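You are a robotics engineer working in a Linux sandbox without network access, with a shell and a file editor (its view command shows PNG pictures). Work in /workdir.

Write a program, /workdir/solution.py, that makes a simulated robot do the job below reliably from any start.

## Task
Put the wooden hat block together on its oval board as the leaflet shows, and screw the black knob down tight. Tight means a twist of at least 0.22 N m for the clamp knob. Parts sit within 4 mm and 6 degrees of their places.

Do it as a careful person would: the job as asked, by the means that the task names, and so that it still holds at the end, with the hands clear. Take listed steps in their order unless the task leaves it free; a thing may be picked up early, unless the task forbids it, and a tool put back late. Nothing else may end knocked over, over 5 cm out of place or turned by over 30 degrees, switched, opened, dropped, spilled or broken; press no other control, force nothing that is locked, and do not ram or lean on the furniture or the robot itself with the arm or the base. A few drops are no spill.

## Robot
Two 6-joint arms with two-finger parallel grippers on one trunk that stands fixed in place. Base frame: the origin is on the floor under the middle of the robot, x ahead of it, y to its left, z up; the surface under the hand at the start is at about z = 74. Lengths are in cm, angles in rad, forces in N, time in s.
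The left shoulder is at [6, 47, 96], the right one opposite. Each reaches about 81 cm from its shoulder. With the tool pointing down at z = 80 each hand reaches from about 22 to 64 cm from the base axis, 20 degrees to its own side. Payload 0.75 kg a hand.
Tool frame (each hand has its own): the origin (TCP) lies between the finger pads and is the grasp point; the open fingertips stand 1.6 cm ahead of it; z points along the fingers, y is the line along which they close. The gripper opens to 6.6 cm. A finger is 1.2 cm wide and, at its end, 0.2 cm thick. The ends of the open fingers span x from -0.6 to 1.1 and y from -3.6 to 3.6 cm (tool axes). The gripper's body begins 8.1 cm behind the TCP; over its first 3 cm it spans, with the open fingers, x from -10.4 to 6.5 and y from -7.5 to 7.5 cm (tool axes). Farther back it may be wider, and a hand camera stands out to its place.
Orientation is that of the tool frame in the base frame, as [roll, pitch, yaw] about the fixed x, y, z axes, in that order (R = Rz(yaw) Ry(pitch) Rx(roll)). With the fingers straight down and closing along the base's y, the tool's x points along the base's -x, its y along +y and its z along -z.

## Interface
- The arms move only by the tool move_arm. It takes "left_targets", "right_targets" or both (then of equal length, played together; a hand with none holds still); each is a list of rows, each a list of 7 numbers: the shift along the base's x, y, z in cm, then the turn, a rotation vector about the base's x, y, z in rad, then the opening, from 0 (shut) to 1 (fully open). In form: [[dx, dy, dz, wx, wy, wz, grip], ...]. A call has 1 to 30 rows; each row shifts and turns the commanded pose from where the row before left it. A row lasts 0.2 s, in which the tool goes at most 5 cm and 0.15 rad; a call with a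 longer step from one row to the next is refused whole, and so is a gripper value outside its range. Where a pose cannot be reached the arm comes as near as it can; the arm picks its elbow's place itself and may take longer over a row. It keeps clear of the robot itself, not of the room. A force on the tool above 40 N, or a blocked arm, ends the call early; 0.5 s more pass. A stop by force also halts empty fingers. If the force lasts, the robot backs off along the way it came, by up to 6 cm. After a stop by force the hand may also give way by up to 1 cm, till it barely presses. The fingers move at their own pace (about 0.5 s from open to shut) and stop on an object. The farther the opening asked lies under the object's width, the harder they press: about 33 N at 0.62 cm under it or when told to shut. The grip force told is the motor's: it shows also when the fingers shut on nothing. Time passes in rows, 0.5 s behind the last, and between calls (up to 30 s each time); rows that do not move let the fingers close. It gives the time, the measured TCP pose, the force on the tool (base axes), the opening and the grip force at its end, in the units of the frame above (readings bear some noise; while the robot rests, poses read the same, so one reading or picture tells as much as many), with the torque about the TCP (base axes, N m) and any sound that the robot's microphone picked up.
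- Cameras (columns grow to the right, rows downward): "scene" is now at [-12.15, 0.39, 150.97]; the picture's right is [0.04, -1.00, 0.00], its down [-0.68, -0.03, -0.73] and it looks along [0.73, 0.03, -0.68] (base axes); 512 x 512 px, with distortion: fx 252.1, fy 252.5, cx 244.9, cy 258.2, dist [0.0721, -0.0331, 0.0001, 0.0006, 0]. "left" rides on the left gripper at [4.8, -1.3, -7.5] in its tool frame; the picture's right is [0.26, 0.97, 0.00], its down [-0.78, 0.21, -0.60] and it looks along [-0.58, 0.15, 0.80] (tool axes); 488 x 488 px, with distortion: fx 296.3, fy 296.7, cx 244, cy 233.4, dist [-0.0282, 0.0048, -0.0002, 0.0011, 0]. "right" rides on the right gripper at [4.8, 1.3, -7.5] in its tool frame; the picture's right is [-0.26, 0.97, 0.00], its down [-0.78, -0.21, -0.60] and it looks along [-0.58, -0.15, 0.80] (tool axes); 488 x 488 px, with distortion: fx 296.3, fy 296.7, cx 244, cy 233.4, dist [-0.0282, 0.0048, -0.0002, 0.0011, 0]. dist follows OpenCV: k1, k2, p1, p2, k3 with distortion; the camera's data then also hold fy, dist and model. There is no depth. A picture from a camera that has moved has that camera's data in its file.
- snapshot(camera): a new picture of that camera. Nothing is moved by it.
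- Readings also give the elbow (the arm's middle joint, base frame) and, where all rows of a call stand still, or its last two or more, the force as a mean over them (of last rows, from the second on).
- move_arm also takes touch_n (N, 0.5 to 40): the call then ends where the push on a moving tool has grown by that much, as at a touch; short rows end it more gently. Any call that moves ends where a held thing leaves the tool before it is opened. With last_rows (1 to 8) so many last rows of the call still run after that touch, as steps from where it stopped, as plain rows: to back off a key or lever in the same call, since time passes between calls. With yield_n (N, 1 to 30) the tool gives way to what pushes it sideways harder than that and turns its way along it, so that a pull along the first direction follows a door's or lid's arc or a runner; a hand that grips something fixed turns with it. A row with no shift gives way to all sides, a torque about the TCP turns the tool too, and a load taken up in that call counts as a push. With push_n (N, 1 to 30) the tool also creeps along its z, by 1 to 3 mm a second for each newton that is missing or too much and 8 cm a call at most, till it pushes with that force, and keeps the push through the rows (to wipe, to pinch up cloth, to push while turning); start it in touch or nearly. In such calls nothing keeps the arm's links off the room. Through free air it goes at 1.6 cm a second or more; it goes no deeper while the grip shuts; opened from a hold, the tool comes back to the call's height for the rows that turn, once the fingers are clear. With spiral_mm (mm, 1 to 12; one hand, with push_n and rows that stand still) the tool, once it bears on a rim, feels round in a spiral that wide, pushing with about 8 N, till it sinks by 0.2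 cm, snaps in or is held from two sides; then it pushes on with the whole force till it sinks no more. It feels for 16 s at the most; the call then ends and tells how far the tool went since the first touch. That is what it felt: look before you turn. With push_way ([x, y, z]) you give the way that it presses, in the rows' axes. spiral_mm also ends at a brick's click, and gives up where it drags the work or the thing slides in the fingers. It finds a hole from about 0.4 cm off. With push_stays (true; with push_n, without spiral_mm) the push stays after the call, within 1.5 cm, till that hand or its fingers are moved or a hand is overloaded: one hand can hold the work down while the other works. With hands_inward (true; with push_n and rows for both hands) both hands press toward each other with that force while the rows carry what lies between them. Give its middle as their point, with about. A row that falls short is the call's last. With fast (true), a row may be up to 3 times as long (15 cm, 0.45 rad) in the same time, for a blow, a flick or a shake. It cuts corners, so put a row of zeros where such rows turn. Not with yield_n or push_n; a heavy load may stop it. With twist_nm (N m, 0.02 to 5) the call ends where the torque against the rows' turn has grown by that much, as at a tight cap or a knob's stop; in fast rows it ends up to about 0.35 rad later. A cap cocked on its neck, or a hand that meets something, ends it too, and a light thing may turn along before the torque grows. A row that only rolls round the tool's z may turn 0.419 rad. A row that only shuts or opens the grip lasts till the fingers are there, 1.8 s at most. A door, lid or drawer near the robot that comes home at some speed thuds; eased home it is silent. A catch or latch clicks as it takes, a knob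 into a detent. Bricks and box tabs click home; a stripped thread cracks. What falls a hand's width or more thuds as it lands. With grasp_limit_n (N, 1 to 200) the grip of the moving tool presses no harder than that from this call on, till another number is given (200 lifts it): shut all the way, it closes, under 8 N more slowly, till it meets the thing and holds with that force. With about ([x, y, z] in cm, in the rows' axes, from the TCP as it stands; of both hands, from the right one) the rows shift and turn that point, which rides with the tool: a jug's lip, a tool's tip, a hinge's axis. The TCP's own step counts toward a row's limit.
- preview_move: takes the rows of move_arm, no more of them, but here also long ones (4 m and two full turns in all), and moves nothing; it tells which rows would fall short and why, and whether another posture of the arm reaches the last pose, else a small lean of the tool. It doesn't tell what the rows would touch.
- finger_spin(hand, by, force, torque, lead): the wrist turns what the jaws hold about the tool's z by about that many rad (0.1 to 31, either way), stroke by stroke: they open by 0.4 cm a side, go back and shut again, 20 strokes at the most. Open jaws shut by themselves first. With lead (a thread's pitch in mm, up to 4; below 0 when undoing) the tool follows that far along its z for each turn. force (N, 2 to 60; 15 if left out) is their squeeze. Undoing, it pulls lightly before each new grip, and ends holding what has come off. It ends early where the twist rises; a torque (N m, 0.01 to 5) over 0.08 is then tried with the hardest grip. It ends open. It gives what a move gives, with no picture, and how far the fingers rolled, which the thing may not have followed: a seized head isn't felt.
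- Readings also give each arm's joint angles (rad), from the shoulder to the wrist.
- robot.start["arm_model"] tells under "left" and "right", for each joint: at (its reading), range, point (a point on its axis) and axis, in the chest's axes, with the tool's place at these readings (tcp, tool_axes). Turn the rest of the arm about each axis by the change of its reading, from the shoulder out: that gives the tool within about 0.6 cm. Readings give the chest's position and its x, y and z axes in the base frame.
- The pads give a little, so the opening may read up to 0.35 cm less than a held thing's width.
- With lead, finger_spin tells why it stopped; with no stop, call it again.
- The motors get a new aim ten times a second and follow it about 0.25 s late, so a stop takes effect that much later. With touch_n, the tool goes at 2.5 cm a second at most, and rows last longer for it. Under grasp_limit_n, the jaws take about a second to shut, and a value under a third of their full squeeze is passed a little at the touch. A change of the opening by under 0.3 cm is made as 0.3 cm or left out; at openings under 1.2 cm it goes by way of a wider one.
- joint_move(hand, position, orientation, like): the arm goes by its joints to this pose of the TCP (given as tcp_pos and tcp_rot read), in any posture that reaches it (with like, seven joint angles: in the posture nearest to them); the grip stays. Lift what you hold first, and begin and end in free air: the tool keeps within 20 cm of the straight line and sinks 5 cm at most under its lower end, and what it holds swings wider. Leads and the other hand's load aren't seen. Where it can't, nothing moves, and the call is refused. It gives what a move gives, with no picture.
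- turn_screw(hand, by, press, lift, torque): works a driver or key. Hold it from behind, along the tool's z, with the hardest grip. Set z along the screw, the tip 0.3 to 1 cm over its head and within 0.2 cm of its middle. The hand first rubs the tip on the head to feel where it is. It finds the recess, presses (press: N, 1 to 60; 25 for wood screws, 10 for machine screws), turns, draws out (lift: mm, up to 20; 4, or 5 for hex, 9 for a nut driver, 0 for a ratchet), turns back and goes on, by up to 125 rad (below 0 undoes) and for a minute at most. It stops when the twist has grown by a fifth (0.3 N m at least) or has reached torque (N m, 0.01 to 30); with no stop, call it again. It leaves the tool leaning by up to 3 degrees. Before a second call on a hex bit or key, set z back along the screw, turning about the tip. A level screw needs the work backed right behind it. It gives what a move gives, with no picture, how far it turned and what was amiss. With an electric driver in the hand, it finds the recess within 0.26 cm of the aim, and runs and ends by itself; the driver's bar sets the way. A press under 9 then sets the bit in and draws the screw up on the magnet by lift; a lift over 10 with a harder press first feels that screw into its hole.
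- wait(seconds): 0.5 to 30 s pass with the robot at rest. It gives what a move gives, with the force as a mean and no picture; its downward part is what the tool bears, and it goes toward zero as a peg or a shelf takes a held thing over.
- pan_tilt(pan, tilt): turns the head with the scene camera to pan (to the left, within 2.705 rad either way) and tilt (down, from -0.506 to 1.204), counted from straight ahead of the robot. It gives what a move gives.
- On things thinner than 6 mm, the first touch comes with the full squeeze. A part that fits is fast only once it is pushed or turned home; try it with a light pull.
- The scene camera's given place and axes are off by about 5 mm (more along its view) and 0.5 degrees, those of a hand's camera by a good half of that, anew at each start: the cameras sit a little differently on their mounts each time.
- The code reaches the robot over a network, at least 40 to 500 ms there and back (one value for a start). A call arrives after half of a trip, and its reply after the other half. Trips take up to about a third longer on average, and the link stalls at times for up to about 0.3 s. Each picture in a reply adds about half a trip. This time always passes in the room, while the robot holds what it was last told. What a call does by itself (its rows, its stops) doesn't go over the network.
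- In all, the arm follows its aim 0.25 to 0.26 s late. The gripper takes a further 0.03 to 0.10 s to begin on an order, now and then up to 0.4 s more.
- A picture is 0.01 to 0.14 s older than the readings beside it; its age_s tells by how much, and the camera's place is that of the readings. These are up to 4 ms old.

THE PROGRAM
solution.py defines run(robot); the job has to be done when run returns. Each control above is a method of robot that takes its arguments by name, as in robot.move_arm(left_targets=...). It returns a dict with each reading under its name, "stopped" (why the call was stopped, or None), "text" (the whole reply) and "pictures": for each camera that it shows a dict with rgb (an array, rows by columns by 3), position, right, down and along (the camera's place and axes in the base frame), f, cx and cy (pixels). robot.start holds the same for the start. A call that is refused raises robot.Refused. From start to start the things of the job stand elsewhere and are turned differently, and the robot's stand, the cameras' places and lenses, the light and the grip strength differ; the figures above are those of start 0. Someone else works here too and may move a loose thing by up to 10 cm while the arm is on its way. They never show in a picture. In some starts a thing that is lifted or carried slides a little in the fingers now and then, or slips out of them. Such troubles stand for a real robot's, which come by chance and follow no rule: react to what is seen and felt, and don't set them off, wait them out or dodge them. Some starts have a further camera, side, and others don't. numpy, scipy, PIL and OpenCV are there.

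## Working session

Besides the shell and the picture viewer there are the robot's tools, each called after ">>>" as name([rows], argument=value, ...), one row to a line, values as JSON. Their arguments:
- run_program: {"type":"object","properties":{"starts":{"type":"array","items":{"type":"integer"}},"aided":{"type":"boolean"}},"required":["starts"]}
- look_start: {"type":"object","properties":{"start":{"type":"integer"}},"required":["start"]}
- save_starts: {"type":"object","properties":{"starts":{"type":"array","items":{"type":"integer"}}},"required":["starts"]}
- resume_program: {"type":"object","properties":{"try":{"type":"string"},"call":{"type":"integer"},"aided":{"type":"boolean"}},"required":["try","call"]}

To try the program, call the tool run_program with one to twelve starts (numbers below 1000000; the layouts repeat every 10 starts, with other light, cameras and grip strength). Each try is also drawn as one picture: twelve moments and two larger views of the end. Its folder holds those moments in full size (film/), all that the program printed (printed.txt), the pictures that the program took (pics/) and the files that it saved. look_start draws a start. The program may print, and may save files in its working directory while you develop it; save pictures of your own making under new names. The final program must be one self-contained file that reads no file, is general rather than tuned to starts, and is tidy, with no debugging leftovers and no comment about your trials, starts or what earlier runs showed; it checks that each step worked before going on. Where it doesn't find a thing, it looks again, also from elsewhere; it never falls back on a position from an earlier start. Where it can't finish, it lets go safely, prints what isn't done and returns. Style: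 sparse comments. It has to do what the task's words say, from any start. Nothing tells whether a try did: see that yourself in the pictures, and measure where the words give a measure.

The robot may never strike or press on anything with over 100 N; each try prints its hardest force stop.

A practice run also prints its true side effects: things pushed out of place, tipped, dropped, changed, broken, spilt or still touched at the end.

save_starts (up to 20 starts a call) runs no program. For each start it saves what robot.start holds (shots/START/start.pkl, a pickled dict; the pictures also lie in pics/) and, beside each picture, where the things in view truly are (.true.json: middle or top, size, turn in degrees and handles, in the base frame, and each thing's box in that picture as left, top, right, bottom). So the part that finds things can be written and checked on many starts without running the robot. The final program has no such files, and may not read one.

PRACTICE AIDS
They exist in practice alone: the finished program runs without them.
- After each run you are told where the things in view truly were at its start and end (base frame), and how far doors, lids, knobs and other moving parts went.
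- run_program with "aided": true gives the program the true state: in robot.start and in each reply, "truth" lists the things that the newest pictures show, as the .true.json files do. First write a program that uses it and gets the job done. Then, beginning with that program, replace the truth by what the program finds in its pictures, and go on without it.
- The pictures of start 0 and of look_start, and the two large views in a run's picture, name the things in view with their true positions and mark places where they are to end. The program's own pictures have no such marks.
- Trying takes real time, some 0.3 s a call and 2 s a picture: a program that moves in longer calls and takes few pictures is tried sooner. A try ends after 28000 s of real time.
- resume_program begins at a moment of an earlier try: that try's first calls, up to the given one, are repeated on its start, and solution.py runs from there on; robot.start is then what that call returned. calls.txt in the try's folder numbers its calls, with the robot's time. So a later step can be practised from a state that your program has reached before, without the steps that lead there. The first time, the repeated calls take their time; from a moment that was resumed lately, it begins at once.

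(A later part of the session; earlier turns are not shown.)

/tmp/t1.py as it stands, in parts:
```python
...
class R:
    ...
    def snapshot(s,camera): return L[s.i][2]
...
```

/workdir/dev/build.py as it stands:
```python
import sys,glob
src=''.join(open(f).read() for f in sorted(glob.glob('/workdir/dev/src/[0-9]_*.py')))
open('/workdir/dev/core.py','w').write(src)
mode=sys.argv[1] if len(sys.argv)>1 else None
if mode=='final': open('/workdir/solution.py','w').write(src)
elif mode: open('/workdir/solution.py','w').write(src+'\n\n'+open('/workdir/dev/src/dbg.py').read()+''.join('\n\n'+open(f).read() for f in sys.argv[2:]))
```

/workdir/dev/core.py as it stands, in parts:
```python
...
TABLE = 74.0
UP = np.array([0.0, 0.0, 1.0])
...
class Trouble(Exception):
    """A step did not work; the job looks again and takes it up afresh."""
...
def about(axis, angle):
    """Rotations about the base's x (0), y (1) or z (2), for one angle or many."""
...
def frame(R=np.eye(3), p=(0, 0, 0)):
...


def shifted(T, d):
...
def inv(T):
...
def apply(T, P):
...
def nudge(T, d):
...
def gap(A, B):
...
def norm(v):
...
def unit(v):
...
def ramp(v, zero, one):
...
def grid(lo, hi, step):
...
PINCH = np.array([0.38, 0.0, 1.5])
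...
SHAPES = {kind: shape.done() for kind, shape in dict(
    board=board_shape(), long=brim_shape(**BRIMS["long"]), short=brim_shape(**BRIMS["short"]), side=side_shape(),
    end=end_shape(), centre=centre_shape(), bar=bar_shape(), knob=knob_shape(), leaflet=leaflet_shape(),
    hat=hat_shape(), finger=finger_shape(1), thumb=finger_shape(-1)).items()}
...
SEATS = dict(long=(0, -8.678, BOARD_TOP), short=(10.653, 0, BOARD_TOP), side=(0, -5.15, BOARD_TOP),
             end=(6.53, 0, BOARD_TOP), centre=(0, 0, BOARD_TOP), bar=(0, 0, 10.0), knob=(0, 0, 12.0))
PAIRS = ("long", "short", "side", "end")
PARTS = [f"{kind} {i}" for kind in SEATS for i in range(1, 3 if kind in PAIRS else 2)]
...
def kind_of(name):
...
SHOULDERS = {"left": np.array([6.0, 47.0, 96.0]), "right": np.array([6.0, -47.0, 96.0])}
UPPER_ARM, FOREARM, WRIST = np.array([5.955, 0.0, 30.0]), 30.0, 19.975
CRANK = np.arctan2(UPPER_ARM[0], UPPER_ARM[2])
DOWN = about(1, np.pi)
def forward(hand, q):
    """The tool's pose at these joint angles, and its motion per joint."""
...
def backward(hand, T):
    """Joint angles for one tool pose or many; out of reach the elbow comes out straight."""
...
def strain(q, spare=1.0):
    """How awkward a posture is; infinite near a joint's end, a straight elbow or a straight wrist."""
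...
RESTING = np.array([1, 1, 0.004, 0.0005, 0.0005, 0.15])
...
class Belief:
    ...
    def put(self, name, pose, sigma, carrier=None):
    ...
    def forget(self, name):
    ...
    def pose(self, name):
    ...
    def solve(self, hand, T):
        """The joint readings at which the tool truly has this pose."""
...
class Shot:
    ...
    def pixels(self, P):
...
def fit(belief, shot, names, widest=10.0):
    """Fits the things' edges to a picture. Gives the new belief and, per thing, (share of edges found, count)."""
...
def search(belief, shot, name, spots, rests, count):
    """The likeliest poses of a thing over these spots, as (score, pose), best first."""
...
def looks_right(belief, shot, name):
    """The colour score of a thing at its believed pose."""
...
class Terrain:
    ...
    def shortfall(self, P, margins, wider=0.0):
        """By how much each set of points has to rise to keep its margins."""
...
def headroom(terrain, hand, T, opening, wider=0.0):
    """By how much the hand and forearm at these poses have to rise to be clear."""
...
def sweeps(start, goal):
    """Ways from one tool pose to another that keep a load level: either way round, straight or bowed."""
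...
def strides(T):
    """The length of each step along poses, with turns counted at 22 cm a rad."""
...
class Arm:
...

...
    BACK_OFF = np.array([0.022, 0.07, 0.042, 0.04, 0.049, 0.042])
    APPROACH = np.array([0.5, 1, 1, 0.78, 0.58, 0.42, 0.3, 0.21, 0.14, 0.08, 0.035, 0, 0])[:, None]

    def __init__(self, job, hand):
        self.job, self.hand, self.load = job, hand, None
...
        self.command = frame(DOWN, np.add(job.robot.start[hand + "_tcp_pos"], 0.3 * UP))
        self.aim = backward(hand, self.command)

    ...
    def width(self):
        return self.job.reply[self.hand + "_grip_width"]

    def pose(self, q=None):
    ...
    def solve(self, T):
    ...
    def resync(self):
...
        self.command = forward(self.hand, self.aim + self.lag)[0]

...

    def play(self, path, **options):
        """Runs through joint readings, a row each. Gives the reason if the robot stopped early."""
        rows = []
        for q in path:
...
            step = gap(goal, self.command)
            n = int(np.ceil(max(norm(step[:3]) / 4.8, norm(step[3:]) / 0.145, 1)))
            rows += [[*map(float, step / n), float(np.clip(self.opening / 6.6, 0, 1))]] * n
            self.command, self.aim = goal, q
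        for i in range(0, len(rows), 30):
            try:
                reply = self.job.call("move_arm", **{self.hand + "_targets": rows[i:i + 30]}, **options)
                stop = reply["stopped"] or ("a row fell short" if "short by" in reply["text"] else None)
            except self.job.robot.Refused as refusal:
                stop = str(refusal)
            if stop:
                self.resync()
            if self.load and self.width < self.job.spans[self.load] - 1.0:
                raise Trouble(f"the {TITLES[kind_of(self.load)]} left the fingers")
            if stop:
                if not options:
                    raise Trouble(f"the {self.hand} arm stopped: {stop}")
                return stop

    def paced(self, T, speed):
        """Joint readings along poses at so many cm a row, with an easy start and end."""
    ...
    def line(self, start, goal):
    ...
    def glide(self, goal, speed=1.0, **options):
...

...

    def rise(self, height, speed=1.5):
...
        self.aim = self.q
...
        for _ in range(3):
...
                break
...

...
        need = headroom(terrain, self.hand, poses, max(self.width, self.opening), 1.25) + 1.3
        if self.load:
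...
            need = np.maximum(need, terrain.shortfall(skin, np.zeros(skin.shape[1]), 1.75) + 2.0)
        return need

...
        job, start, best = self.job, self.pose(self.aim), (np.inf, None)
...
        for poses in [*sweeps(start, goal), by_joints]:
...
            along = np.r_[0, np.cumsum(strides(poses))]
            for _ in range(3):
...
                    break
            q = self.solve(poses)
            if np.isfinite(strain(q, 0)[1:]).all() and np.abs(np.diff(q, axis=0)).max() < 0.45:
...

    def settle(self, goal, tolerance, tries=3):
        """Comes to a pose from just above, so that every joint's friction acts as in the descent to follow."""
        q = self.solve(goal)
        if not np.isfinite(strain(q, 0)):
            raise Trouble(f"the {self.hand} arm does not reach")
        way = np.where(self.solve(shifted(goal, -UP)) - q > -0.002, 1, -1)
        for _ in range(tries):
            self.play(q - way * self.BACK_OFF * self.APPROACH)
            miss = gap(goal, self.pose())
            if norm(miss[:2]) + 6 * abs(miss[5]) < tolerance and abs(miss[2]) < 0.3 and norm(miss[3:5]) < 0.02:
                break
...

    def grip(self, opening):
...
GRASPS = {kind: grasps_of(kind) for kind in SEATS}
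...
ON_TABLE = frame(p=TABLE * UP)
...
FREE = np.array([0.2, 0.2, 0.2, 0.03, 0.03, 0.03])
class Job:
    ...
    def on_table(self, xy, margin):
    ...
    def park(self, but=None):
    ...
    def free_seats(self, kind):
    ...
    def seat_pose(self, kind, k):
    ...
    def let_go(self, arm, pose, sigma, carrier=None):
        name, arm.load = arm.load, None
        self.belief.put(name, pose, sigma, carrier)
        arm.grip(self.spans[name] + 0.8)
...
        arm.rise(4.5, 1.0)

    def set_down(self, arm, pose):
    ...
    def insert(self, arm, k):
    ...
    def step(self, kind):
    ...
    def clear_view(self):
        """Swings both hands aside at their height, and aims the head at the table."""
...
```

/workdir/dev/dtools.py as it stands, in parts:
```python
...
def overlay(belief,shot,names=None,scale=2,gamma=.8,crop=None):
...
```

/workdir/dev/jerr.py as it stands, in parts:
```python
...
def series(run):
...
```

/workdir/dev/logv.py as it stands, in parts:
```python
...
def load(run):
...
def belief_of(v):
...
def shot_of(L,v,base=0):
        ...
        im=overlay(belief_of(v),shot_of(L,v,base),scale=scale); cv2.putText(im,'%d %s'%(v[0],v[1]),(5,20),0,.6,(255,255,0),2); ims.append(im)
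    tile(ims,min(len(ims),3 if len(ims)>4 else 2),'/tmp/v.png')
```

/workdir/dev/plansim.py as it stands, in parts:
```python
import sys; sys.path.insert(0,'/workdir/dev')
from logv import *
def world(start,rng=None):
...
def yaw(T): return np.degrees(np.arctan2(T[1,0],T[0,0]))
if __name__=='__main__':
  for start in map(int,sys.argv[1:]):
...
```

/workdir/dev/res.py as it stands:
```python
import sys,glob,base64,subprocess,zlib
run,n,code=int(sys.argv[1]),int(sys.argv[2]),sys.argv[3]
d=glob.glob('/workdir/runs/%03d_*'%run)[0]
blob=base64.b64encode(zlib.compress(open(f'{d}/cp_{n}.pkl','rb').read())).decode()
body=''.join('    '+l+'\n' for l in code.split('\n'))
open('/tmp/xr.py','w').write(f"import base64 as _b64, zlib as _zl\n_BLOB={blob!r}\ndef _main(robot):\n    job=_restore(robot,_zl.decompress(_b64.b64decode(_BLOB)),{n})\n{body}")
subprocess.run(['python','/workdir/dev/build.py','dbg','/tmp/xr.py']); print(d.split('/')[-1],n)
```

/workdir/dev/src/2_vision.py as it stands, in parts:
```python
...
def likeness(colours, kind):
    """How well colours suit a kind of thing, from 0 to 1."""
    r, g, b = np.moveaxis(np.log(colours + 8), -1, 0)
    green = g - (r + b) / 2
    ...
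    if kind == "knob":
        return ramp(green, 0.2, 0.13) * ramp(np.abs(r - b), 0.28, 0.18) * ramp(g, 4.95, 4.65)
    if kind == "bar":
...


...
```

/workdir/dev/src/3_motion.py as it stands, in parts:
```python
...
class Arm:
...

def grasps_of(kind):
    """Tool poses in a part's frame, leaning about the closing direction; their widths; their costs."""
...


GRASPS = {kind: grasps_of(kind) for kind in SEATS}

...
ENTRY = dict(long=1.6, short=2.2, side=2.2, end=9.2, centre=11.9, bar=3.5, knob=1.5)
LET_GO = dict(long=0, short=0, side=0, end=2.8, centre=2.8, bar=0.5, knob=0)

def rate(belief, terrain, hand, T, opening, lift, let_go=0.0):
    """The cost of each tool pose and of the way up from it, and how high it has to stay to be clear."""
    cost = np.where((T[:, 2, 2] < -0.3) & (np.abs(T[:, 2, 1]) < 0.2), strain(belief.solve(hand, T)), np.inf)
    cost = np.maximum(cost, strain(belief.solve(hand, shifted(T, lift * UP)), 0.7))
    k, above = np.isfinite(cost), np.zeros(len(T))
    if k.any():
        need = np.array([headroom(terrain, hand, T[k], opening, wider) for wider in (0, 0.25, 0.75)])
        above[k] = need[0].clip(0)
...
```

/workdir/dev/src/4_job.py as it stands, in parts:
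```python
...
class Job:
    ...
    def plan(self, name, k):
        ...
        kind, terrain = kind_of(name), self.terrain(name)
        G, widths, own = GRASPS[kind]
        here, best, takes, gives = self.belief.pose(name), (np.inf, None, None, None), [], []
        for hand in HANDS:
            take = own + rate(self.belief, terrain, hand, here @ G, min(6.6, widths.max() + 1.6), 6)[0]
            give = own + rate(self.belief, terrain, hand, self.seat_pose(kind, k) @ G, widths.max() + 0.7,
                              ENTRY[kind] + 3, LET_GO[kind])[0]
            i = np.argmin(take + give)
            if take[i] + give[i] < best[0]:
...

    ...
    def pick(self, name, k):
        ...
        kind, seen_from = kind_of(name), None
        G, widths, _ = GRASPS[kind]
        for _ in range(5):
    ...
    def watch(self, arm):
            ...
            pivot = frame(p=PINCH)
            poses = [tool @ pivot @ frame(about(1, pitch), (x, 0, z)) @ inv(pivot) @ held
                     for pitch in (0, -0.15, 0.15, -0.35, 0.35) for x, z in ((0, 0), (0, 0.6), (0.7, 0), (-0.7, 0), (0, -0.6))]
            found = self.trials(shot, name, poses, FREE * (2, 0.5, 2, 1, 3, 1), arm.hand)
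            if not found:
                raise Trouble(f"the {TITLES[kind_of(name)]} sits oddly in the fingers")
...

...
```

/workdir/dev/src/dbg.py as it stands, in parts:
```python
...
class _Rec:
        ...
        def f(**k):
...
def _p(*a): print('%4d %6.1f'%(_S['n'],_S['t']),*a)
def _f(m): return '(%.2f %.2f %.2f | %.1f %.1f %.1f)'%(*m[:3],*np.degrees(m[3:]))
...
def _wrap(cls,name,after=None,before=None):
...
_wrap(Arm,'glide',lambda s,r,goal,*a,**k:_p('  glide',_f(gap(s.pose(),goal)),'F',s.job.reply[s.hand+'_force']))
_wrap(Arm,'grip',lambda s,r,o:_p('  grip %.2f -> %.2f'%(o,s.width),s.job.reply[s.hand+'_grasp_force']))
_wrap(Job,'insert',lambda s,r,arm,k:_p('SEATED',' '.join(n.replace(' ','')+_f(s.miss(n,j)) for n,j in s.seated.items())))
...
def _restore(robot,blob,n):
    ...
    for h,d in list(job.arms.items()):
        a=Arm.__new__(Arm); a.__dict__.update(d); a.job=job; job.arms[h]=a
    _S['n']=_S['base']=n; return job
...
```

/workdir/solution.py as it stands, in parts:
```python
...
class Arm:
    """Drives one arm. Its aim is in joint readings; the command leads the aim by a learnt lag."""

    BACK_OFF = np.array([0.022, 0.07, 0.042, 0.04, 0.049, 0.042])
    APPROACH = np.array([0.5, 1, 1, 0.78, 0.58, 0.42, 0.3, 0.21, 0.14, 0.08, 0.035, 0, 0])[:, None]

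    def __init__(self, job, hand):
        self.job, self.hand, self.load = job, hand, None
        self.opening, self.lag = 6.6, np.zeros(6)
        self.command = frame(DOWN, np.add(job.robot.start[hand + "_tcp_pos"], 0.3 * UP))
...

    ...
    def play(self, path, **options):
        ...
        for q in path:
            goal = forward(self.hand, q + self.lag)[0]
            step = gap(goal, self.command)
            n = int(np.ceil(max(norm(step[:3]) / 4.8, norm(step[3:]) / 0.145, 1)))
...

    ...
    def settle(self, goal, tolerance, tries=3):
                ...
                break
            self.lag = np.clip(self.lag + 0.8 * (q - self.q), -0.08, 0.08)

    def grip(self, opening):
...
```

```bash
cd /workdir; python - <<'EOF'
p='/workdir/dev/src/3_motion.py'; s=open(p).read()
s=s.replace('''    """Drives one arm. Its aim is in joint readings; the command leads the aim by a learnt lag."""

''','''    """Drives one arm. Its aim is in joint readings; the command leads the aim by friction and a learnt lag."""

    FRICTION = np.array([0.003, 0.013, 0.004, 0.003, 0.004, 0.003])
''')
s=s.replace("self.opening, self.lag = 6.6, np.zeros(6)","self.opening, self.lag, self.sense = 6.6, np.zeros(6), np.zeros(6)")
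s=s.replace("""        self.aim = self.q
        self.command = forward(self.hand, self.aim + self.lag)[0]
""","""        self.aim, self.sense = self.q, np.zeros(6)
        self.command = forward(self.hand, self.aim + self.lag)[0]

    def learn(self, share):
        self.lag = np.clip(self.lag + share * (self.aim - self.q), -0.06, 0.06)
""")
s=s.replace("""            goal = forward(self.hand, q + self.lag)[0]
""","""            self.sense = np.clip(self.sense + (q - self.aim) / 0.003, -1, 1)
            goal = forward(self.hand, q + self.lag + self.FRICTION * self.sense)[0]
""")
s=s.replace("            self.lag = np.clip(self.lag + 0.8 * (q - self.q), -0.08, 0.08)\n","            self.learn(0.8)\n")
a=s.index("    def rise("); b=s.index("    def settle(")
s=s[:a]+'''    def drawn_in(self, T):
        """Poses shifted toward the shoulder as far as the arm's length demands."""
        wrist = T[..., :3, 3] - T[..., :3, 2] * WRIST - SHOULDERS[self.hand] - self.job.belief.offsets[self.hand][6:9]
        excess = (norm(wrist[..., :2]) - np.sqrt(np.maximum(60.0 ** 2 - wrist[..., 2] ** 2, 1))).clip(0)
        return shifted(T, -unit(wrist * (1, 1, 0)) * excess[..., None])

    def rise(self, height, speed=1.5):
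        """Goes up by this much, and makes up for the weight of a load."""
        self.aim = self.q
        goal = self.drawn_in(shifted(self.pose(), height * UP))
        self.glide(goal, speed)
        for _ in range(3):
            if goal[2, 3] - self.pose()[2, 3] < 0.7:
                break
            self.learn(0.8)
            self.play([self.aim] * 2)

    def need(self, terrain, poses):
        """By how much each pose on a way has to rise for the hand and its load to pass."""
        need = headroom(terrain, self.hand, poses, max(self.width, self.opening), 1.25) + 1.3
        if self.load:
            skin = apply(poses @ self.job.belief.local[self.load], SHAPES[kind_of(self.load)].skin)
            need = np.maximum(need, terrain.shortfall(skin, np.zeros(skin.shape[1]), 1.75) + 2.0)
        return need

    def way_to(self, goal):
        """The lowest clear way to a pose, apart from its first and last climb."""
        job, start, best = self.job, self.pose(self.aim), (np.inf, None)
        terrain = job.terrain(self.load)
        by_joints = np.array([self.pose(q) for q in np.linspace(self.aim, self.solve(goal), 40)])
        for poses in [*sweeps(start, goal), by_joints]:
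            poses = self.drawn_in(poses)
            along = np.r_[0, np.cumsum(strides(poses))]
            for _ in range(3):
                lift = (self.need(terrain, poses) - 1.2 * (np.abs(along[:, None] - along) - 2).clip(0)).max(1).clip(0)
                lifted = shifted(poses, lift[:, None] * UP)
                poses = self.drawn_in(lifted)
                if np.abs(poses - lifted).max() < 0.3:
                    break
            q = self.solve(poses)
            if np.isfinite(strain(q, 0)[1:]).all() and np.abs(np.diff(q, axis=0)).max() < 0.45:
                cost = strides(np.array([start, *poses, goal])).sum()
                if self.load:
                    carried = poses @ job.belief.local[self.load]
                    risk = (0.15 * (carried[:, 2, 3] - TABLE) + 20 * (1 - carried[:, 2, 2])
                            + 3 * ~job.on_table(carried[:, :2, 3], 3))
                    cost += risk[1:] @ strides(poses)
                if cost < best[0]:
                    best = cost, poses
        if best[1] is None:
            raise Trouble(f"the {self.hand} arm has no clear way")
        return best[1]

    def travel(self, goal):
        start, poses, path = self.pose(self.aim), self.way_to(goal), []
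        if norm(poses[0, :3, 3] - start[:3, 3]) > 0.2:
            path += self.paced(self.line(start, poses[0]), 2.0)
        path += self.paced(poses, 2.6 if self.load else 3.6)
        if norm(poses[-1, :3, 3] - goal[:3, 3]) > 0.2:
            path += [path[-1]] + self.paced(self.line(poses[-1], goal), 1.8)
        self.play(path + [self.solve(goal)])

'''+s[b:]
open(p,'w').write(s)
p='/workdir/dev/src/4_job.py'; s=open(p).read()
s=s.replace("""        arm.grip(self.spans[name] + 0.8)
        arm.rise(4.5, 1.0)
""","""        arm.grip(self.spans[name] + 0.8)
        arm.lag = np.zeros(6)
        arm.rise(4.5, 1.0)
""")
open(p,'w').write(s)
EOF
python dev/build.py
cat > dev/mock.py <<'EOF'
import sys; sys.path.insert(0,'/workdir/dev')
from plansim import *
import core, traceback
def mock(job):
    job.rows=0; job.looks=0
    def call(control,**k):
        for h,arm in job.arms.items():
            if h+'_targets' in k:
                job.rows+=len(k[h+'_targets'])+2.5; job.belief.joints[h]=arm.aim.copy()
                w=arm.opening if arm.opening>0 else job.want
                job.reply[h+'_grip_width']=w
        job.reply.update(stopped=None,text=''); return job.reply
    job.reply=dict(job.reply); job.call=call
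    def look(c): job.looks+=1
    job.look=look; job.observe=lambda shot,names,*a:(set(names),set()); job.inspect=lambda *a:None
    job.watch=lambda arm:(look(0),(set(),set()))[1]; job.survey=lambda *a:(look(0),job.park())
    P=job.plan
    def plan(name,k):
        r=P(name,k)
        if r[1]: job.want=GRASPS[kind_of(name)][1][r[2]]-.1
        return r
    job.plan=plan
if __name__=='__main__':
  for a in sys.argv[1:]:
    start=int(a)%10; job=world(start); mock(job); t=time.time(); out=[]
    if int(a)>=100:
        rng=np.random.default_rng(int(a))
        for n in PARTS:
            for _ in range(20):
                T=job.belief.pose(n); T=shifted(frame(about(2,rng.normal(0,.4))@T[:3,:3],T[:3,3]),np.r_[rng.uniform(-5,5,2),0])
                sk=apply(T,SHAPES[kind_of(n)].skin)
                if job.terrain(n).shortfall(sk*(1,1,0)+TABLE*UP,np.zeros(len(sk)),2)<.1 and job.on_table(sk[:,:2],1).all() and min(norm(T[:2,3]-s[:2]) for s in SHOULDERS.values())<74:
                    job.belief.put(n,T,RESTING); break
    job.clear_view()
    for kind in SEATS:
        n=0
        while sum(kind_of(x)==kind for x in job.seated)<(2 if kind in PAIRS else 1):
            n+=1
            try:
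                if n>6: raise Trouble('loop')
                job.step(kind)
            except Trouble as e:
                tb=[f.name for f in traceback.extract_tb(sys.exc_info()[2])][2:-1]
                name=next((a.load for a in job.arms.values() if a.load),None) or [x for x in PARTS if kind_of(x)==kind and x not in job.seated][0]
                out.append(f'{name}@{job.belief.pose(name)[:2,3].round()}: {e} {tb}')
                for h,arm in job.arms.items(): arm.load=None; side=np.sign(SHOULDERS[h][1]); arm.aim=job.belief.joints[h]=arm.solve(frame(about(2,.2*side)@DOWN,(27,56*side,108))); arm.resync()
                k=job.free_seats(kind)[0]; job.belief.put(name,job.seat_pose(kind,k),FREE,'board'); job.seated[name]=k
    print(a,'robot %.0fs'%(job.rows*.2),'looks',job.looks,'cpu %.0fs'%(time.time()-t),out,flush=True)
EOF
(python dev/mock.py 0 1 2 3 4 > /tmp/a.txt 2>&1 & python dev/mock.py 5 6 7 8 9 > /tmp/b.txt 2>&1; wait); cat /tmp/a.txt /tmp/b.txt | cut -c1-500 | head -30
```

```text
0 robot 559s looks 108 cpu 23s []
1 robot 427s looks 93 cpu 20s []
2 robot 450s looks 93 cpu 11s []
3 robot 517s looks 103 cpu 19s []
4 robot 405s looks 93 cpu 14s []
5 robot 450s looks 91 cpu 19s ['end 2@[69.  6.]: no crown end piece is in sight and within reach []']
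6 robot 372s looks 88 cpu 10s []
7 robot 483s looks 98 cpu 14s []
8 robot 465s looks 98 cpu 16s []
9 robot 550s looks 113 cpu 20s []
```

```bash
cd /workdir; python - <<'EOF'
import sys; sys.path.insert(0,'/workdir/dev')
from logv import *
L=load(10); v=[v for v in L['views'] if v[1]=='survey'][1]; b=belief_of(v); shot=shot_of(L,v)
b.put('knob 1',frame(p=(50.8,35.7,74)),RESTING)
uv=shot.pixels(apply(inv(b.pose(shot.camera)),[50.8,35.7,75])); print(uv)
x,y=uv.astype(int); print(shot.image[y-1,x-7:x+8].round().astype(int).tolist())
print('looks',looks_right(b,shot,'knob 1'),fit(b,shot,['knob 1'],8)[1])
b.forget('knob 1'); print([(round(float(s),2),T[:2,3].round(1)) for s,T in search(b,shot,'knob 1',grid((25,-50),(90,66),.8),[ON_TABLE],8)])
cv2.imwrite('/tmp/v.png',overlay(b,shot,scale=6,crop=(x-70,y-50,x+70,y+40))[...,::-1])
EOF
```

```text
[145.308 248.779]
[[77, 111, 92], [72, 101, 84], [54, 74, 63], [37, 50, 42], [30, 37, 32], [27, 31, 29], [25, 26, 26], [28, 29, 28], [33, 35, 33], [34, 37, 34], [33, 40, 35], [39, 53, 45], [58, 80, 67], [69, 98, 81], [70, 102, 83]]
looks 0.5260359 {'knob 1': (np.float64(0.7880783506790311), np.float64(33.4))}
[(0.61, array([69.4, 61.2])), (0.61, array([76.5, 61.2])), (0.59, array([90. , 61.2])), (0.57, array([75.7, 64.4])), (0.56, array([83.7, 61.2])), (0.56, array([71.8, 61.2])), (0.55, array([63.8, 62. ])), (0.55, array([50.4, 35.6]))]
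```

View /tmp/v.png

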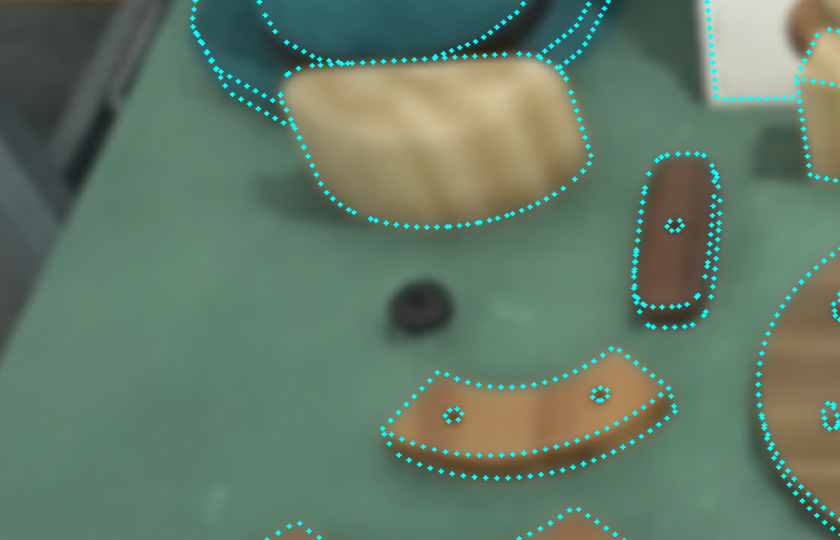

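```bash
cd /workdir; python - <<'EOF'
p='/workdir/dev/src/2_vision.py'; s=open(p).read()
s=s.replace("""        return ramp(green, 0.2, 0.13) * ramp(np.abs(r - b), 0.28, 0.18) * ramp(g, 4.95, 4.65)""",
"""        return np.maximum(ramp(green, 0.2, 0.13) * ramp(g, 4.95, 4.65), ramp(g, 4.35, 4.1)) * ramp(np.abs(r - b), 0.28, 0.18)""")
open(p,'w').write(s)
p='/workdir/dev/src/3_motion.py'; s=open(p).read()
a=s.index("def grasps_of("); b=s.index("GRASPS = ")
s=s[:a]+'''def far_pinches(kind):
    """Askew pinches near an edge, good only for fetching a part that stands at the end of the arm's reach."""
    if kind not in ("end", "centre"):
        return []
    return [(point + along * np.cross(UP, axis), about(2, skew) @ axis, width / np.cos(skew), 4 + 30 * skew ** 2)
            for point, axis, width, _ in pinches(kind) for along in (-1.2, 1.2) for skew in (-0.33, -0.17, 0, 0.17, 0.33)]


def grasps_of(kind):
    """Tool poses in a part's frame, leaning about the closing direction; widths; costs; which may seat it."""
    poses, widths, costs, square = [], [], [], []
    for n, (point, axis, width, cost) in enumerate(pinches(kind) + far_pinches(kind)):
        far = n >= len(pinches(kind))
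        leans = np.radians([lean for lean in range(-65, 66, 5) if not far or abs(lean) > 30])
        for y in np.multiply.outer((1, -1), axis):
            R = np.c_[np.cross(UP, y), y, -UP] @ about(1, leans)
            unseen = np.sum((SHAPES[kind].core - point)[:2] * R[:, :2, 0], 1).clip(0)
            poses += list(frame(R, point - R @ PINCH))
            widths += [width] * len(R)
            costs += list(cost + 0.2 * unseen)
            square += [not far] * len(R)
    return np.array(poses), np.array(widths), np.array(costs), np.array(square)


'''+s[b:]
s=s.replace('''def rate(belief, terrain, hand, T, opening, lift, let_go=0.0):
    """The cost of each tool pose and of the way up from it, and how high it has to stay to be clear."""
''','''def rate(belief, terrain, hand, T, openings, lift, let_go=0.0):
    """The cost of each tool pose and of the way up from it, and how high it has to stay to be clear."""
''')
s=s.replace('''    k, above = np.isfinite(cost), np.zeros(len(T))
    if k.any():
''','''    openings, above = np.broadcast_to(np.round(np.minimum(openings, 6.6), 1), len(T)), np.zeros(len(T))
    for opening in np.unique(openings[np.isfinite(cost)]):
        k = np.isfinite(cost) & (openings == opening)
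''')
open(p,'w').write(s)
p='/workdir/dev/src/4_job.py'; s=open(p).read()
s=s.replace("G, widths, own = GRASPS[kind]","G, widths, own, square = GRASPS[kind]").replace("G, widths, _ = GRASPS[kind]","G, widths = GRASPS[kind][:2]")
s=s.replace("here @ G, min(6.6, widths.max() + 1.6), 6)[0]","here @ G, widths + 1.6, 2.5)[0]")
s=s.replace("""            give = own + rate(self.belief, terrain, hand, self.seat_pose(kind, k) @ G, widths.max() + 0.7,
                              ENTRY[kind] + 3, LET_GO[kind])[0]
""","""            give = np.where(square, own, np.inf)
            give[square] += rate(self.belief, terrain, hand, self.seat_pose(kind, k) @ G[square], widths[square] + 0.7,
                                 ENTRY[kind] + 3, LET_GO[kind])[0]
""")
s=s.replace("""            poses = [tool @ pivot @ frame(about(1, pitch), (x, 0, z)) @ inv(pivot) @ held
                     for pitch in (0, -0.15, 0.15, -0.35, 0.35) for x, z in ((0, 0), (0, 0.6), (0.7, 0), (-0.7, 0), (0, -0.6))]
""","""            poses = [tool @ pivot @ frame(about(1, pitch), (x, 0, z)) @ inv(pivot) @ held
                     for pitch in (0, -0.15, 0.15, -0.35, 0.35) for x, z in ((0, 0), (0, 0.6), (0.7, 0), (-0.7, 0), (0, -0.6))]
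            poses += [tool @ held @ frame(about(2, turn)) for turn in (-0.33, -0.17, 0.17, 0.33)]
""")
open(p,'w').write(s)
p='/workdir/dev/src/dbg.py'; s=open(p).read()
s=s.replace("a=Arm.__new__(Arm); a.__dict__.update(d);","a=Arm.__new__(Arm); a.sense=np.zeros(6); a.__dict__.update(d);")
s=s.replace("_wrap(Arm,'grip',","_wrap(Arm,'rise',lambda s,r,*a:_p('  rise',_f(gap(s.pose(),s.pose(s.aim))),'lag',(s.lag*1000).round()))\n_wrap(Arm,'grip',")
open(p,'w').write(s)
EOF
python dev/build.py; python dev/mock.py 5 9 | cut -c1-300; python dev/plansim.py 5 | cut -c1-300
python dev/res.py 12 169 "for kind in ('side','side','end','end','end'): job.step(kind)
_checkpoint(job)"
```

```text
5 robot 450s looks 91 cpu 19s ['end 2@[69.  6.]: no crown end piece is in sight and within reach []']
9 robot 532s looks 113 cpu 24s []
5 board (50 6 -88) lo1:l2.9/40 lo2:r0.5/14 sh2:r1.2/10 sh1:l0.0/0 si2:r6.5/10>(38 -10) si2:l2.6/35 si1:l2.2/19 en1:l4.8/35x NONE end 2 (69 6 29) ce1:r6.3/0>(35 -10) ce1:l2.1/25 ba1:l0.4/14 kn1:l0.4/14 10s
012_start1 169
```

>>> resume_program(try="012_start1", call=169, aided=true)

```text
start 1: the program ran to its end; ended at 396 s after 15 calls; force stops 1, the hardest at 40 N; side effects: hb side1 is still touched; hb side1 does not stay where it was left; picture: runs/013_start1/film.png
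truly, at the start (base frame, cm): block board middle [45.5, 0.0, 80.8], turned -90.0 degrees; long brim piece middle [31.7, 31.0, 75.1], turned -87.0 degrees; long brim piece middle [31.3, -34.4, 75.1], turned -94.0 degrees; short brim piece middle [42.6, 27.8, 75.1], turned -170.0 degrees; short brim piece middle [43.4, -26.9, 75.1], turned -155.0 degrees; crown side piece middle [60.8, 36.3, 78.6], turned -85.0 degrees; crown side piece middle [73.2, -27.6, 78.6], turned 7.0 degrees; crown end piece middle [64.4, 10.4, 78.2], turned -104.0 degrees; crown end piece middle [57.5, -21.4, 78.2], turned -68.0 degrees; centre block middle [58.1, -32.6, 78.2], turned 152.0 degrees; dark crease bar middle [56.6, 21.3, 75.0], turned 2.0 degrees; clamp knob middle [50.8, 35.7, 75.0], turned -86.0 degrees
truly, at the end (base frame, cm): block board middle [45.5, 0.0, 80.8], turned -90.0 degrees; long brim piece middle [36.8, 0.0, 76.9], turned -90.0 degrees; long brim piece middle [54.3, 0.1, 76.9], turned 90.0 degrees; short brim piece middle [45.4, 10.7, 76.9], turned 90.0 degrees; short brim piece middle [45.4, -10.7, 76.9], turned -90.0 degrees; crown side piece middle [60.8, 36.3, 78.6], turned -85.0 degrees; crown side piece middle [71.6, -28.0, 83.6], turned 8.0 degrees; crown end piece middle [64.4, 10.4, 78.2], turned -104.0 degrees; crown end piece middle [57.5, -21.4, 78.2], turned -68.0 degrees; centre block middle [58.1, -32.6, 78.2], turned 152.0 degrees; dark crease bar middle [56.6, 21.3, 75.0], turned 2.0 degrees; clamp knob middle [50.8, 35.7, 75.0], turned -86.0 degrees; leaflet middle [79.4, 0.0, 87.3], turned -89.0 degrees
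) side1(60.8 36.5 74.0 -84) centre1(58.4 -32.8 74.0 152) bar1(56.5 21.3 74.0 2) end1(57.8 -21.5 74.0 -69) end2(64.5 10.4 74.0 -104) side2(73.7 -27.7 74.0 7) knob1(50.2 35.5 74.0 1) 
 171  365.6   plan side 1 0 3.34 left at [1.  0.1 6.1] lean 25 
 171  365.6   plan side 1 1 2.16 left at [-1.   0.1  6.1] lean 30 
 171  365.6   plan side 2 0 3.53 right at [-1.   0.1  6.1] lean -30 
 171  365.6   plan side 2 1 8.34 right at [0.  0.1 6.1] lean -35 stop (46.5 -22.3 74.0 150)
 171  365.6   plan side 2 0 3.53 right at [-1.   0.1  6.1] lean -30 
 173  372.2   inspect side 2 (73.5 -27.6 74.0 7)
 173  372.2   plan side 2 0 3.46 right at [-1.   0.1  6.1] lean -30 
 175  377.9   settle 1 (-0.22 0.04 -1.19 | 0.5 1.1 0.1) lag [  6. -12. -15.  -9.   7.  13.]
 176  377.9   observe right side2:0.98/129 
 178  385.7   settle 2 (0.04 0.15 -0.04 | -0.0 -0.2 -0.2) lag [  6. -22.  -6. -11.   1.  16.]
 179  388.5   glide (-0.01 0.19 0.37 | -0.3 -0.4 -0.0) F [1.3, 0.3, 2.7]
 180  390.1   grip 0.00 -> 4.96 21.4
 181  391.9   glide (-0.50 0.31 -1.19 | -0.5 1.1 0.4) F [10.0, 4.8, -7.3]
 182  393.1   rise (-0.20 -0.00 -0.47 | -0.3 0.8 0.1) lag [  1. -29. -18.  -9.   4.  16.]
 183  393.1   observe right side2:1.00/152 
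 183  393.1   held side 2 w 4.96 in hand (-0.27 -0.29 0.14 | 1.5 -0.9 -1.1) slack (-0.01 -0.01 -0.00 | 0.0 0.0 -0.0) miss 
 184  395.9 NOTE move_arm stopped in row 7 (right hand): the force on the tool passed its limit at 40 N (the readings are from after the stop); the commanded pose is now the measured one ['stops so far: 1, the hardest at 40 N', 'stopped in row 7 (right hand): the force on the tool passed its limit at 40 N (the readings are from after the stop); the commanded pose is now the measured one']
Traceback (most recent call last):
  File "solution.py", line 1524, in run
    try: _main(_Rec(robot))
  File "solution.py", line 1535, in _main
    for kind in ('side','side','end','end','end'): job.step(kind)
  File "solution.py", line 1423, in step
    self.insert(arm, k)
  File "solution.py", line 1399, in insert
    arm.travel(tool(entry + 2.0, home))
  File "solution.py", line 914, in travel
    self.play(path + [self.solve(goal)])
  File "solution.py", line 833, in play
    raise Trouble(f"the {self.hand} arm stopped: {stop}")
<run_path>.Trouble: the right arm stopped: stopped in row 7 (right hand): the force on the tool passed its limit at 40 N (the readings are from after the stop); the commanded pose is now the measured one

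 184  395.9 END real 340 cpu 3
```

```bash
cd /workdir; python - <<'EOF'
import sys; sys.path.insert(0,'/workdir/dev')
from logv import *
L=load(13)['log']
for i,(c,k,r) in enumerate(L):
    if c=='move_arm' and i>=6:
        T=frame(Rotation.from_euler('xyz',r['right_tcp_rot']).as_matrix(),r['right_tcp_pos']); q=backward('right',T)
        print(169+i,len(k['right_targets']),'pos',T[:3,3].round(1),'bend %.3f'%(q[2]-CRANK),'q5 %.2f'%q[4],'F',r['right_force'],'M',r['right_moment'])
print(np.round(L[-1][1]['right_targets'][:9],2))
EOF
```

```text
175 13 pos [ 71.4 -27.1  85.1] bend 0.502 q5 0.90 F [-6.2, -2.2, 1.7] M [0.1, -0.1, 0.08]
177 14 pos [ 71.6 -27.1  85.9] bend 0.477 q5 0.92 F [-0.3, 0.2, 1.6] M [-0.07, 0.12, -0.01]
178 14 pos [ 71.7 -27.   86.3] bend 0.484 q5 0.91 F [3.9, 0.3, 1.0] M [-0.01, 0.15, -0.05]
179 10 pos [ 71.6 -26.9  82.2] bend 0.540 q5 0.81 F [1.3, 0.3, 2.7] M [0.03, 0.13, -0.04]
180 3 pos [ 71.7 -26.9  82.1] bend 0.544 q5 0.80 F [9.0, 3.5, 6.4] M [-0.24, 0.11, -0.17]
181 5 pos [ 71.2 -26.6  83.4] bend 0.536 q5 0.85 F [10.0, 4.8, -7.3] M [0.0, -0.09, 0.0]
182 2 pos [ 71.6 -26.9  84.1] bend 0.516 q5 0.87 F [6.6, 2.4, -6.4] M [-0.01, 0.0, 0.04]
184 30 pos [ 70.4 -27.5  87.2] bend 0.435 q5 1.05 F [2.8, 1.5, -0.3] M [-0.02, 0.14, -0.01]
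[[-0.19 -0.08  0.82 -0.    0.   -0.    0.  ]
 [-0.28 -0.12  1.89  0.   -0.   -0.    0.  ]
 [-0.28 -0.12  1.9   0.   -0.   -0.    0.  ]
 [-0.31 -0.13  1.85 -0.   -0.   -0.    0.  ]
 [-0.31 -0.13  1.84  0.   -0.   -0.    0.  ]
 [-0.31 -0.13  1.84  0.   -0.   -0.    0.  ]
 [-0.32 -0.14  1.84  0.    0.   -0.    0.  ]
 [-0.24 -0.11  0.81 -0.    0.01 -0.    0.  ]
 [-0.1  -0.05  0.2  -0.    0.01 -0.    0.  ]]
```

View /workdir/runs/013_start1/film.png

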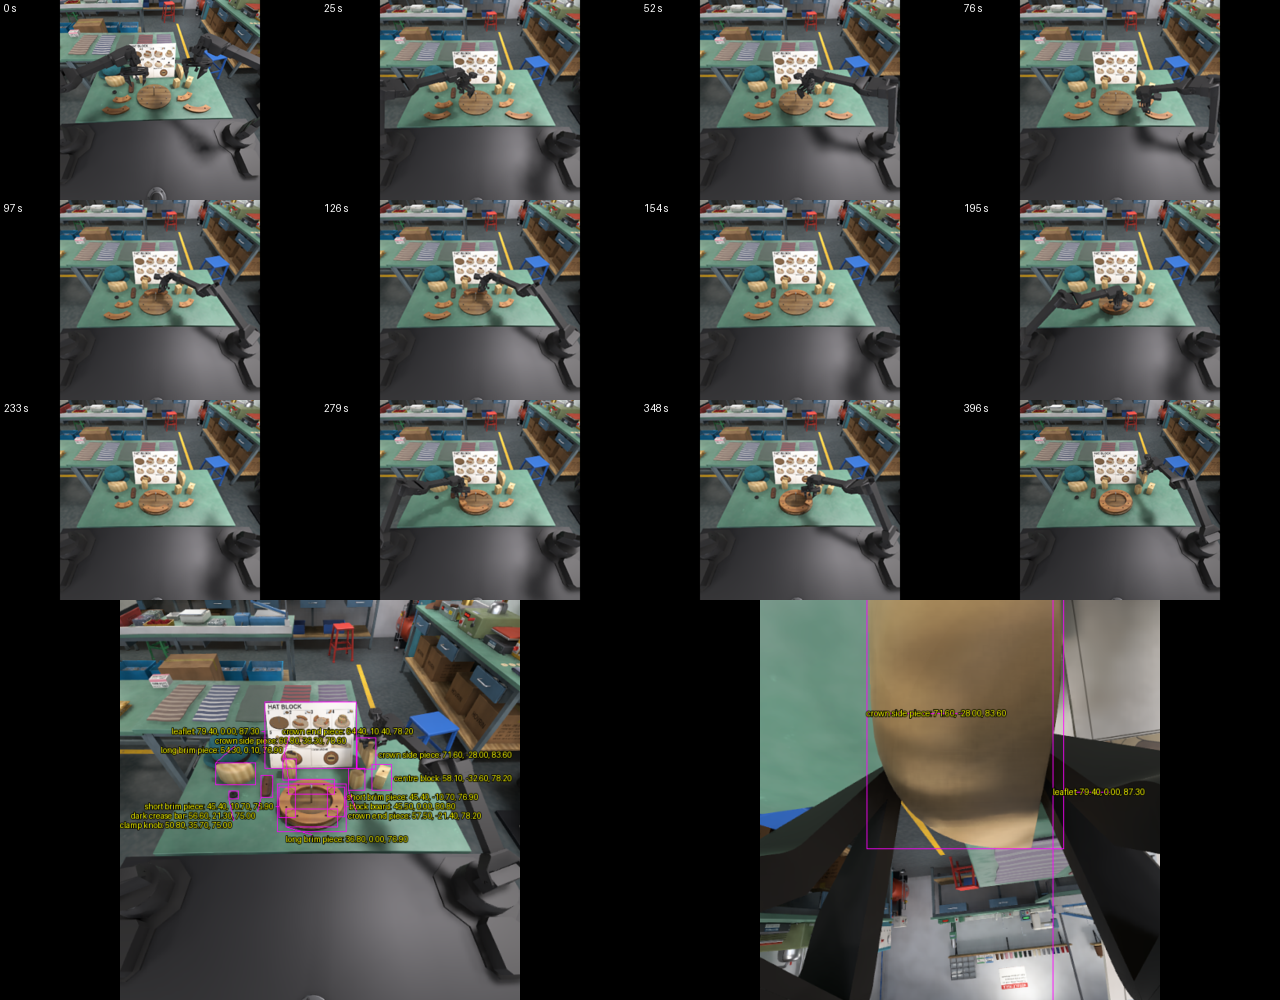

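```bash
cd /workdir; python - <<'EOF'
import sys; sys.path.insert(0,'/workdir/dev')
from logv import *
L=load(10)['log']; m=L[0][2]['arm_model']['right']
print([ (j['range']) for j in m['joints']] if isinstance(m,dict) and 'joints' in m else str(m)[:700])
import jerr
LL=L+load(12)['log'][1:24]+load(13)['log'][1:]
jerr.load=lambda r:dict(log=LL)
S=jerr.series(0)
rows=[]
for i,h,n,qc,q,r in S: rows.append((q[2]-CRANK,norm(r[h+'_force'])))
rows=np.array(rows)
for lo,hi in ((0,.45),(.45,.55),(.55,.7),(.7,1),(1,1.5),(1.5,3)):
    k=(rows[:,0]>lo)&(rows[:,0]<=hi); print(lo,hi,k.sum(),np.percentile(rows[k,1],[50,100]).round(1) if k.any() else '')
i,h,n,qc,q,r=S[-2]; T=forward('right',qc)[0]
for row in LL[-1][1]['right_targets'][:9]:
    T=nudge(T,np.array(row[:6])); print(backward('right',T).round(2),T[:3,3].round(1))
print(LL[-1][2]['right_joint angles'])
EOF
```

```text
{'at': [0.69674, 0.07365, 0.0, 1.4776, -0.00035, 1.60605, 0.69324], 'range': [[-3.05433, 3.05433], [-1.81514, 1.22173], [0.0, 0.0], [0.03491, 3.10669], [-3.05433, 3.05433], [-1.8326, 2.19911], [-3.05433, 3.05433]], 'point': [[6.0, -47.0, -4.8], [6.0, -47.0, 0.0], [6.0, -47.0, 0.0], [12.25, -41.77, 29.48], [27.59, -28.94, 29.87], [35.25, -22.52, 30.06], [35.13, -22.63, 19.59]], 'axis': [[0.0, 0.0, 1.0], [-0.6417, 0.767, 0.0], [0.0, 0.0, 0.0], [-0.6417, 0.767, 0.0], [0.7668, 0.6416, 0.0195], [-0.6417, 0.767, -0.0003], [-0.0119, -0.0103, -0.9999]], 'slides': [False, False, False, False, False, False, False], 'tcp': [35.02, -22.73, 10.09], 'tool_axes': [[-0.9999, -0.0025, 0.0111], [-0.0026, 0.99
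0 0.45 1 [3.2 3.2]
0.45 0.55 22 [ 4.1 14.1]
0.55 0.7 27 [ 3.2 13.4]
0.7 1 18 [ 2.5 10.7]
1 1.5 16 [ 3.8 14.5]
1.5 3 45 [3.5 7.5]
[ 0.34  0.97  0.7  -0.17  0.88  0.27] [ 72.2 -26.6  89.1]
[ 0.34  0.93  0.7  -0.17  0.91  0.27] [ 71.9 -26.7  91. ]
[ 0.34  0.91  0.69 -0.17  0.95  0.26] [ 71.6 -26.9  92.9]
[ 0.34  0.88  0.67 -0.16  0.99  0.26] [ 71.3 -27.   94.8]
[ 0.34  0.86  0.64 -0.16  1.03  0.25] [ 71.  -27.1  96.6]
[ 0.34  0.85  0.61 -0.16  1.08  0.25] [ 70.7 -27.3  98.5]
[ 0.34  0.84  0.56 -0.15  1.13  0.24] [ 70.4 -27.4 100.3]
[ 0.34  0.86  0.49 -0.15  1.2   0.23] [ 70.2 -27.5 101.1]
[ 0.34  0.88  0.45 -0.15  1.24  0.23] [ 70.1 -27.6 101.3]
[0.332, 1.009, 0.0, 0.627, -0.147, 1.052, 0.23]
```

```bash
cd /workdir; cat > /tmp/x2.py <<'EOF'
def _main(robot):
    hand='right'
    rd=lambda r: backward(hand,frame(Rotation.from_euler('xyz',r[hand+'_tcp_rot']).as_matrix(),r[hand+'_tcp_pos']))
    S=dict(q=rd(robot.start)); S['cmd']=forward(hand,S['q'])[0]
    def go(q1,n):
        rows=[]; q0=S['q']
        for q in np.linspace(q0,q1,n+1)[1:]:
            g=forward(hand,q)[0]; rows.append([*map(float,gap(g,S['cmd'])),0.]); S['cmd']=g
        S['q']=q1; r=robot._r.move_arm(**{hand+'_targets':rows})
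        print('bend %.2f -> %.2f in %d rows: now %.2f z %.1f'%(q0[2]-CRANK,q1[2]-CRANK,n,rd(r)[2]-CRANK,r[hand+'_tcp_pos'][2]),'F',r[hand+'_force'],(r['stopped'] or '')[:18])
        if r['stopped']: S['q']=rd(r); S['cmd']=forward(hand,S['q'])[0]
        return r['stopped']
    q0=S['q'].copy(); go(q0+(0,-.25,0,0,.25,0),12); q0=S['q'].copy()
    at=lambda b:q0+np.array([0,-.5,1,0,-.5,0])*(b+CRANK-q0[2])
    for n in (30,14,7):
        go(at(.85),25); go(at(.2),n)
        go(at(.85),n)
    go(at(.85),25); go(at(.4),25)
    for n in (8,4):
        go(at(.4)+(0,.12,0,0,-.12,0),n); go(at(.4),n)
EOF
python dev/build.py dbg /tmp/x2.py
```

```text
(no output)
```

>>> resume_program(try="013_start1", call=184, aided=true)

```text
start 1: the program ran to its end; ended at 460 s after 16 calls; force stops 3, the hardest at 40 N; side effects: hb side1 is still touched; picture: runs/014_start1/film.png
truly, at the start (base frame, cm): block board middle [45.5, 0.0, 80.8], turned -90.0 degrees; long brim piece middle [31.7, 31.0, 75.1], turned -87.0 degrees; long brim piece middle [31.3, -34.4, 75.1], turned -94.0 degrees; short brim piece middle [42.6, 27.8, 75.1], turned -170.0 degrees; short brim piece middle [43.4, -26.9, 75.1], turned -155.0 degrees; crown side piece middle [60.8, 36.3, 78.6], turned -85.0 degrees; crown side piece middle [73.2, -27.6, 78.6], turned 7.0 degrees; crown end piece middle [64.4, 10.4, 78.2], turned -104.0 degrees; crown end piece middle [57.5, -21.4, 78.2], turned -68.0 degrees; centre block middle [58.1, -32.6, 78.2], turned 152.0 degrees; dark crease bar middle [56.6, 21.3, 75.0], turned 2.0 degrees; clamp knob middle [50.8, 35.7, 75.0], turned -86.0 degrees
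truly, at the end (base frame, cm): block board middle [45.5, 0.0, 80.8], turned -90.0 degrees; long brim piece middle [36.8, 0.0, 76.9], turned -90.0 degrees; long brim piece middle [54.3, 0.1, 76.9], turned 90.0 degrees; short brim piece middle [45.4, 10.7, 76.9], turned 90.0 degrees; short brim piece middle [45.4, -10.7, 76.9], turned -90.0 degrees; crown side piece middle [60.8, 36.3, 78.6], turned -85.0 degrees; crown side piece middle [69.3, -28.9, 81.0], turned 9.0 degrees; crown end piece middle [64.4, 10.4, 78.2], turned -104.0 degrees; crown end piece middle [57.5, -21.4, 78.2], turned -68.0 degrees; centre block middle [56.9, -33.9, 78.2], turned 155.0 degrees; dark crease bar middle [56.6, 21.3, 75.0], turned 2.0 degrees; clamp knob middle [50.8, 35.7, 75.0], turned -86.0 degrees; leaflet middle [79.4, 0.0, 87.3], turned -89.0 degrees
bend 0.44 -> 0.44 in 12 rows: now 0.42 z 87.0 F [8.4, 2.0, -2.6] stopped in row 9 (
bend 0.42 -> 0.85 in 25 rows: now 0.85 z 85.2 F [12.6, 5.3, -4.7] 
bend 0.85 -> 0.20 in 30 rows: now 0.19 z 86.8 F [6.6, 2.1, -2.3] 
bend 0.20 -> 0.85 in 30 rows: now 0.83 z 85.2 F [14.5, 5.0, -4.8] 
bend 0.85 -> 0.85 in 25 rows: now 0.84 z 85.3 F [11.8, 4.2, -5.5] 
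bend 0.85 -> 0.20 in 14 rows: now 0.22 z 87.4 F [-12.7, -4.5, -2.5] 
bend 0.20 -> 0.85 in 14 rows: now 0.84 z 85.1 F [14.5, 4.7, -5.6] 
bend 0.85 -> 0.85 in 25 rows: now 0.85 z 85.2 F [10.9, 4.1, -4.9] 
bend 0.85 -> 0.20 in 7 rows: now 0.22 z 87.4 F [-13.3, -3.9, -3.3] 
bend 0.20 -> 0.85 in 7 rows: now 0.37 z 82.0 F [-14.9, -4.8, -0.9] stopped in row 4 (
bend 0.37 -> 0.85 in 25 rows: now 0.83 z 84.6 F [14.9, 4.9, -5.4] 
bend 0.85 -> 0.40 in 25 rows: now 0.40 z 86.8 F [-14.9, -5.3, -2.8] 
bend 0.40 -> 0.40 in 8 rows: now 0.38 z 81.8 F [-11.2, -3.2, 11.6] 
bend 0.40 -> 0.40 in 8 rows: now 0.39 z 84.8 F [18.2, 6.6, -5.8] 
bend 0.40 -> 0.40 in 4 rows: now 0.38 z 81.8 F [-8.3, -2.3, 11.1] 
bend 0.40 -> 0.40 in 4 rows: now 0.36 z 84.2 F [2.3, -0.2, -5.9] 
   0    0.0 END real 74 cpu 0
```

```bash
cd /workdir; python - <<'EOF'
s=open('/tmp/x2.py').read()
s=s[:s.index("    q0=S['q'].copy(); go(")]+'''    for k in range(14):
        if go(S['q']+(0,-.022,0,0,.022,0),2): break
    for c in ('scene','right'): robot.snapshot(camera=c)
'''
s=s.replace("r[hand+'_force'],","r[hand+'_force'],r[hand+'_moment'],(1000*(rd(r)-q1)).round(),")
open('/tmp/x2.py','w').write(s)
EOF
python dev/build.py dbg /tmp/x2.py
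```

```text
(no output)
```

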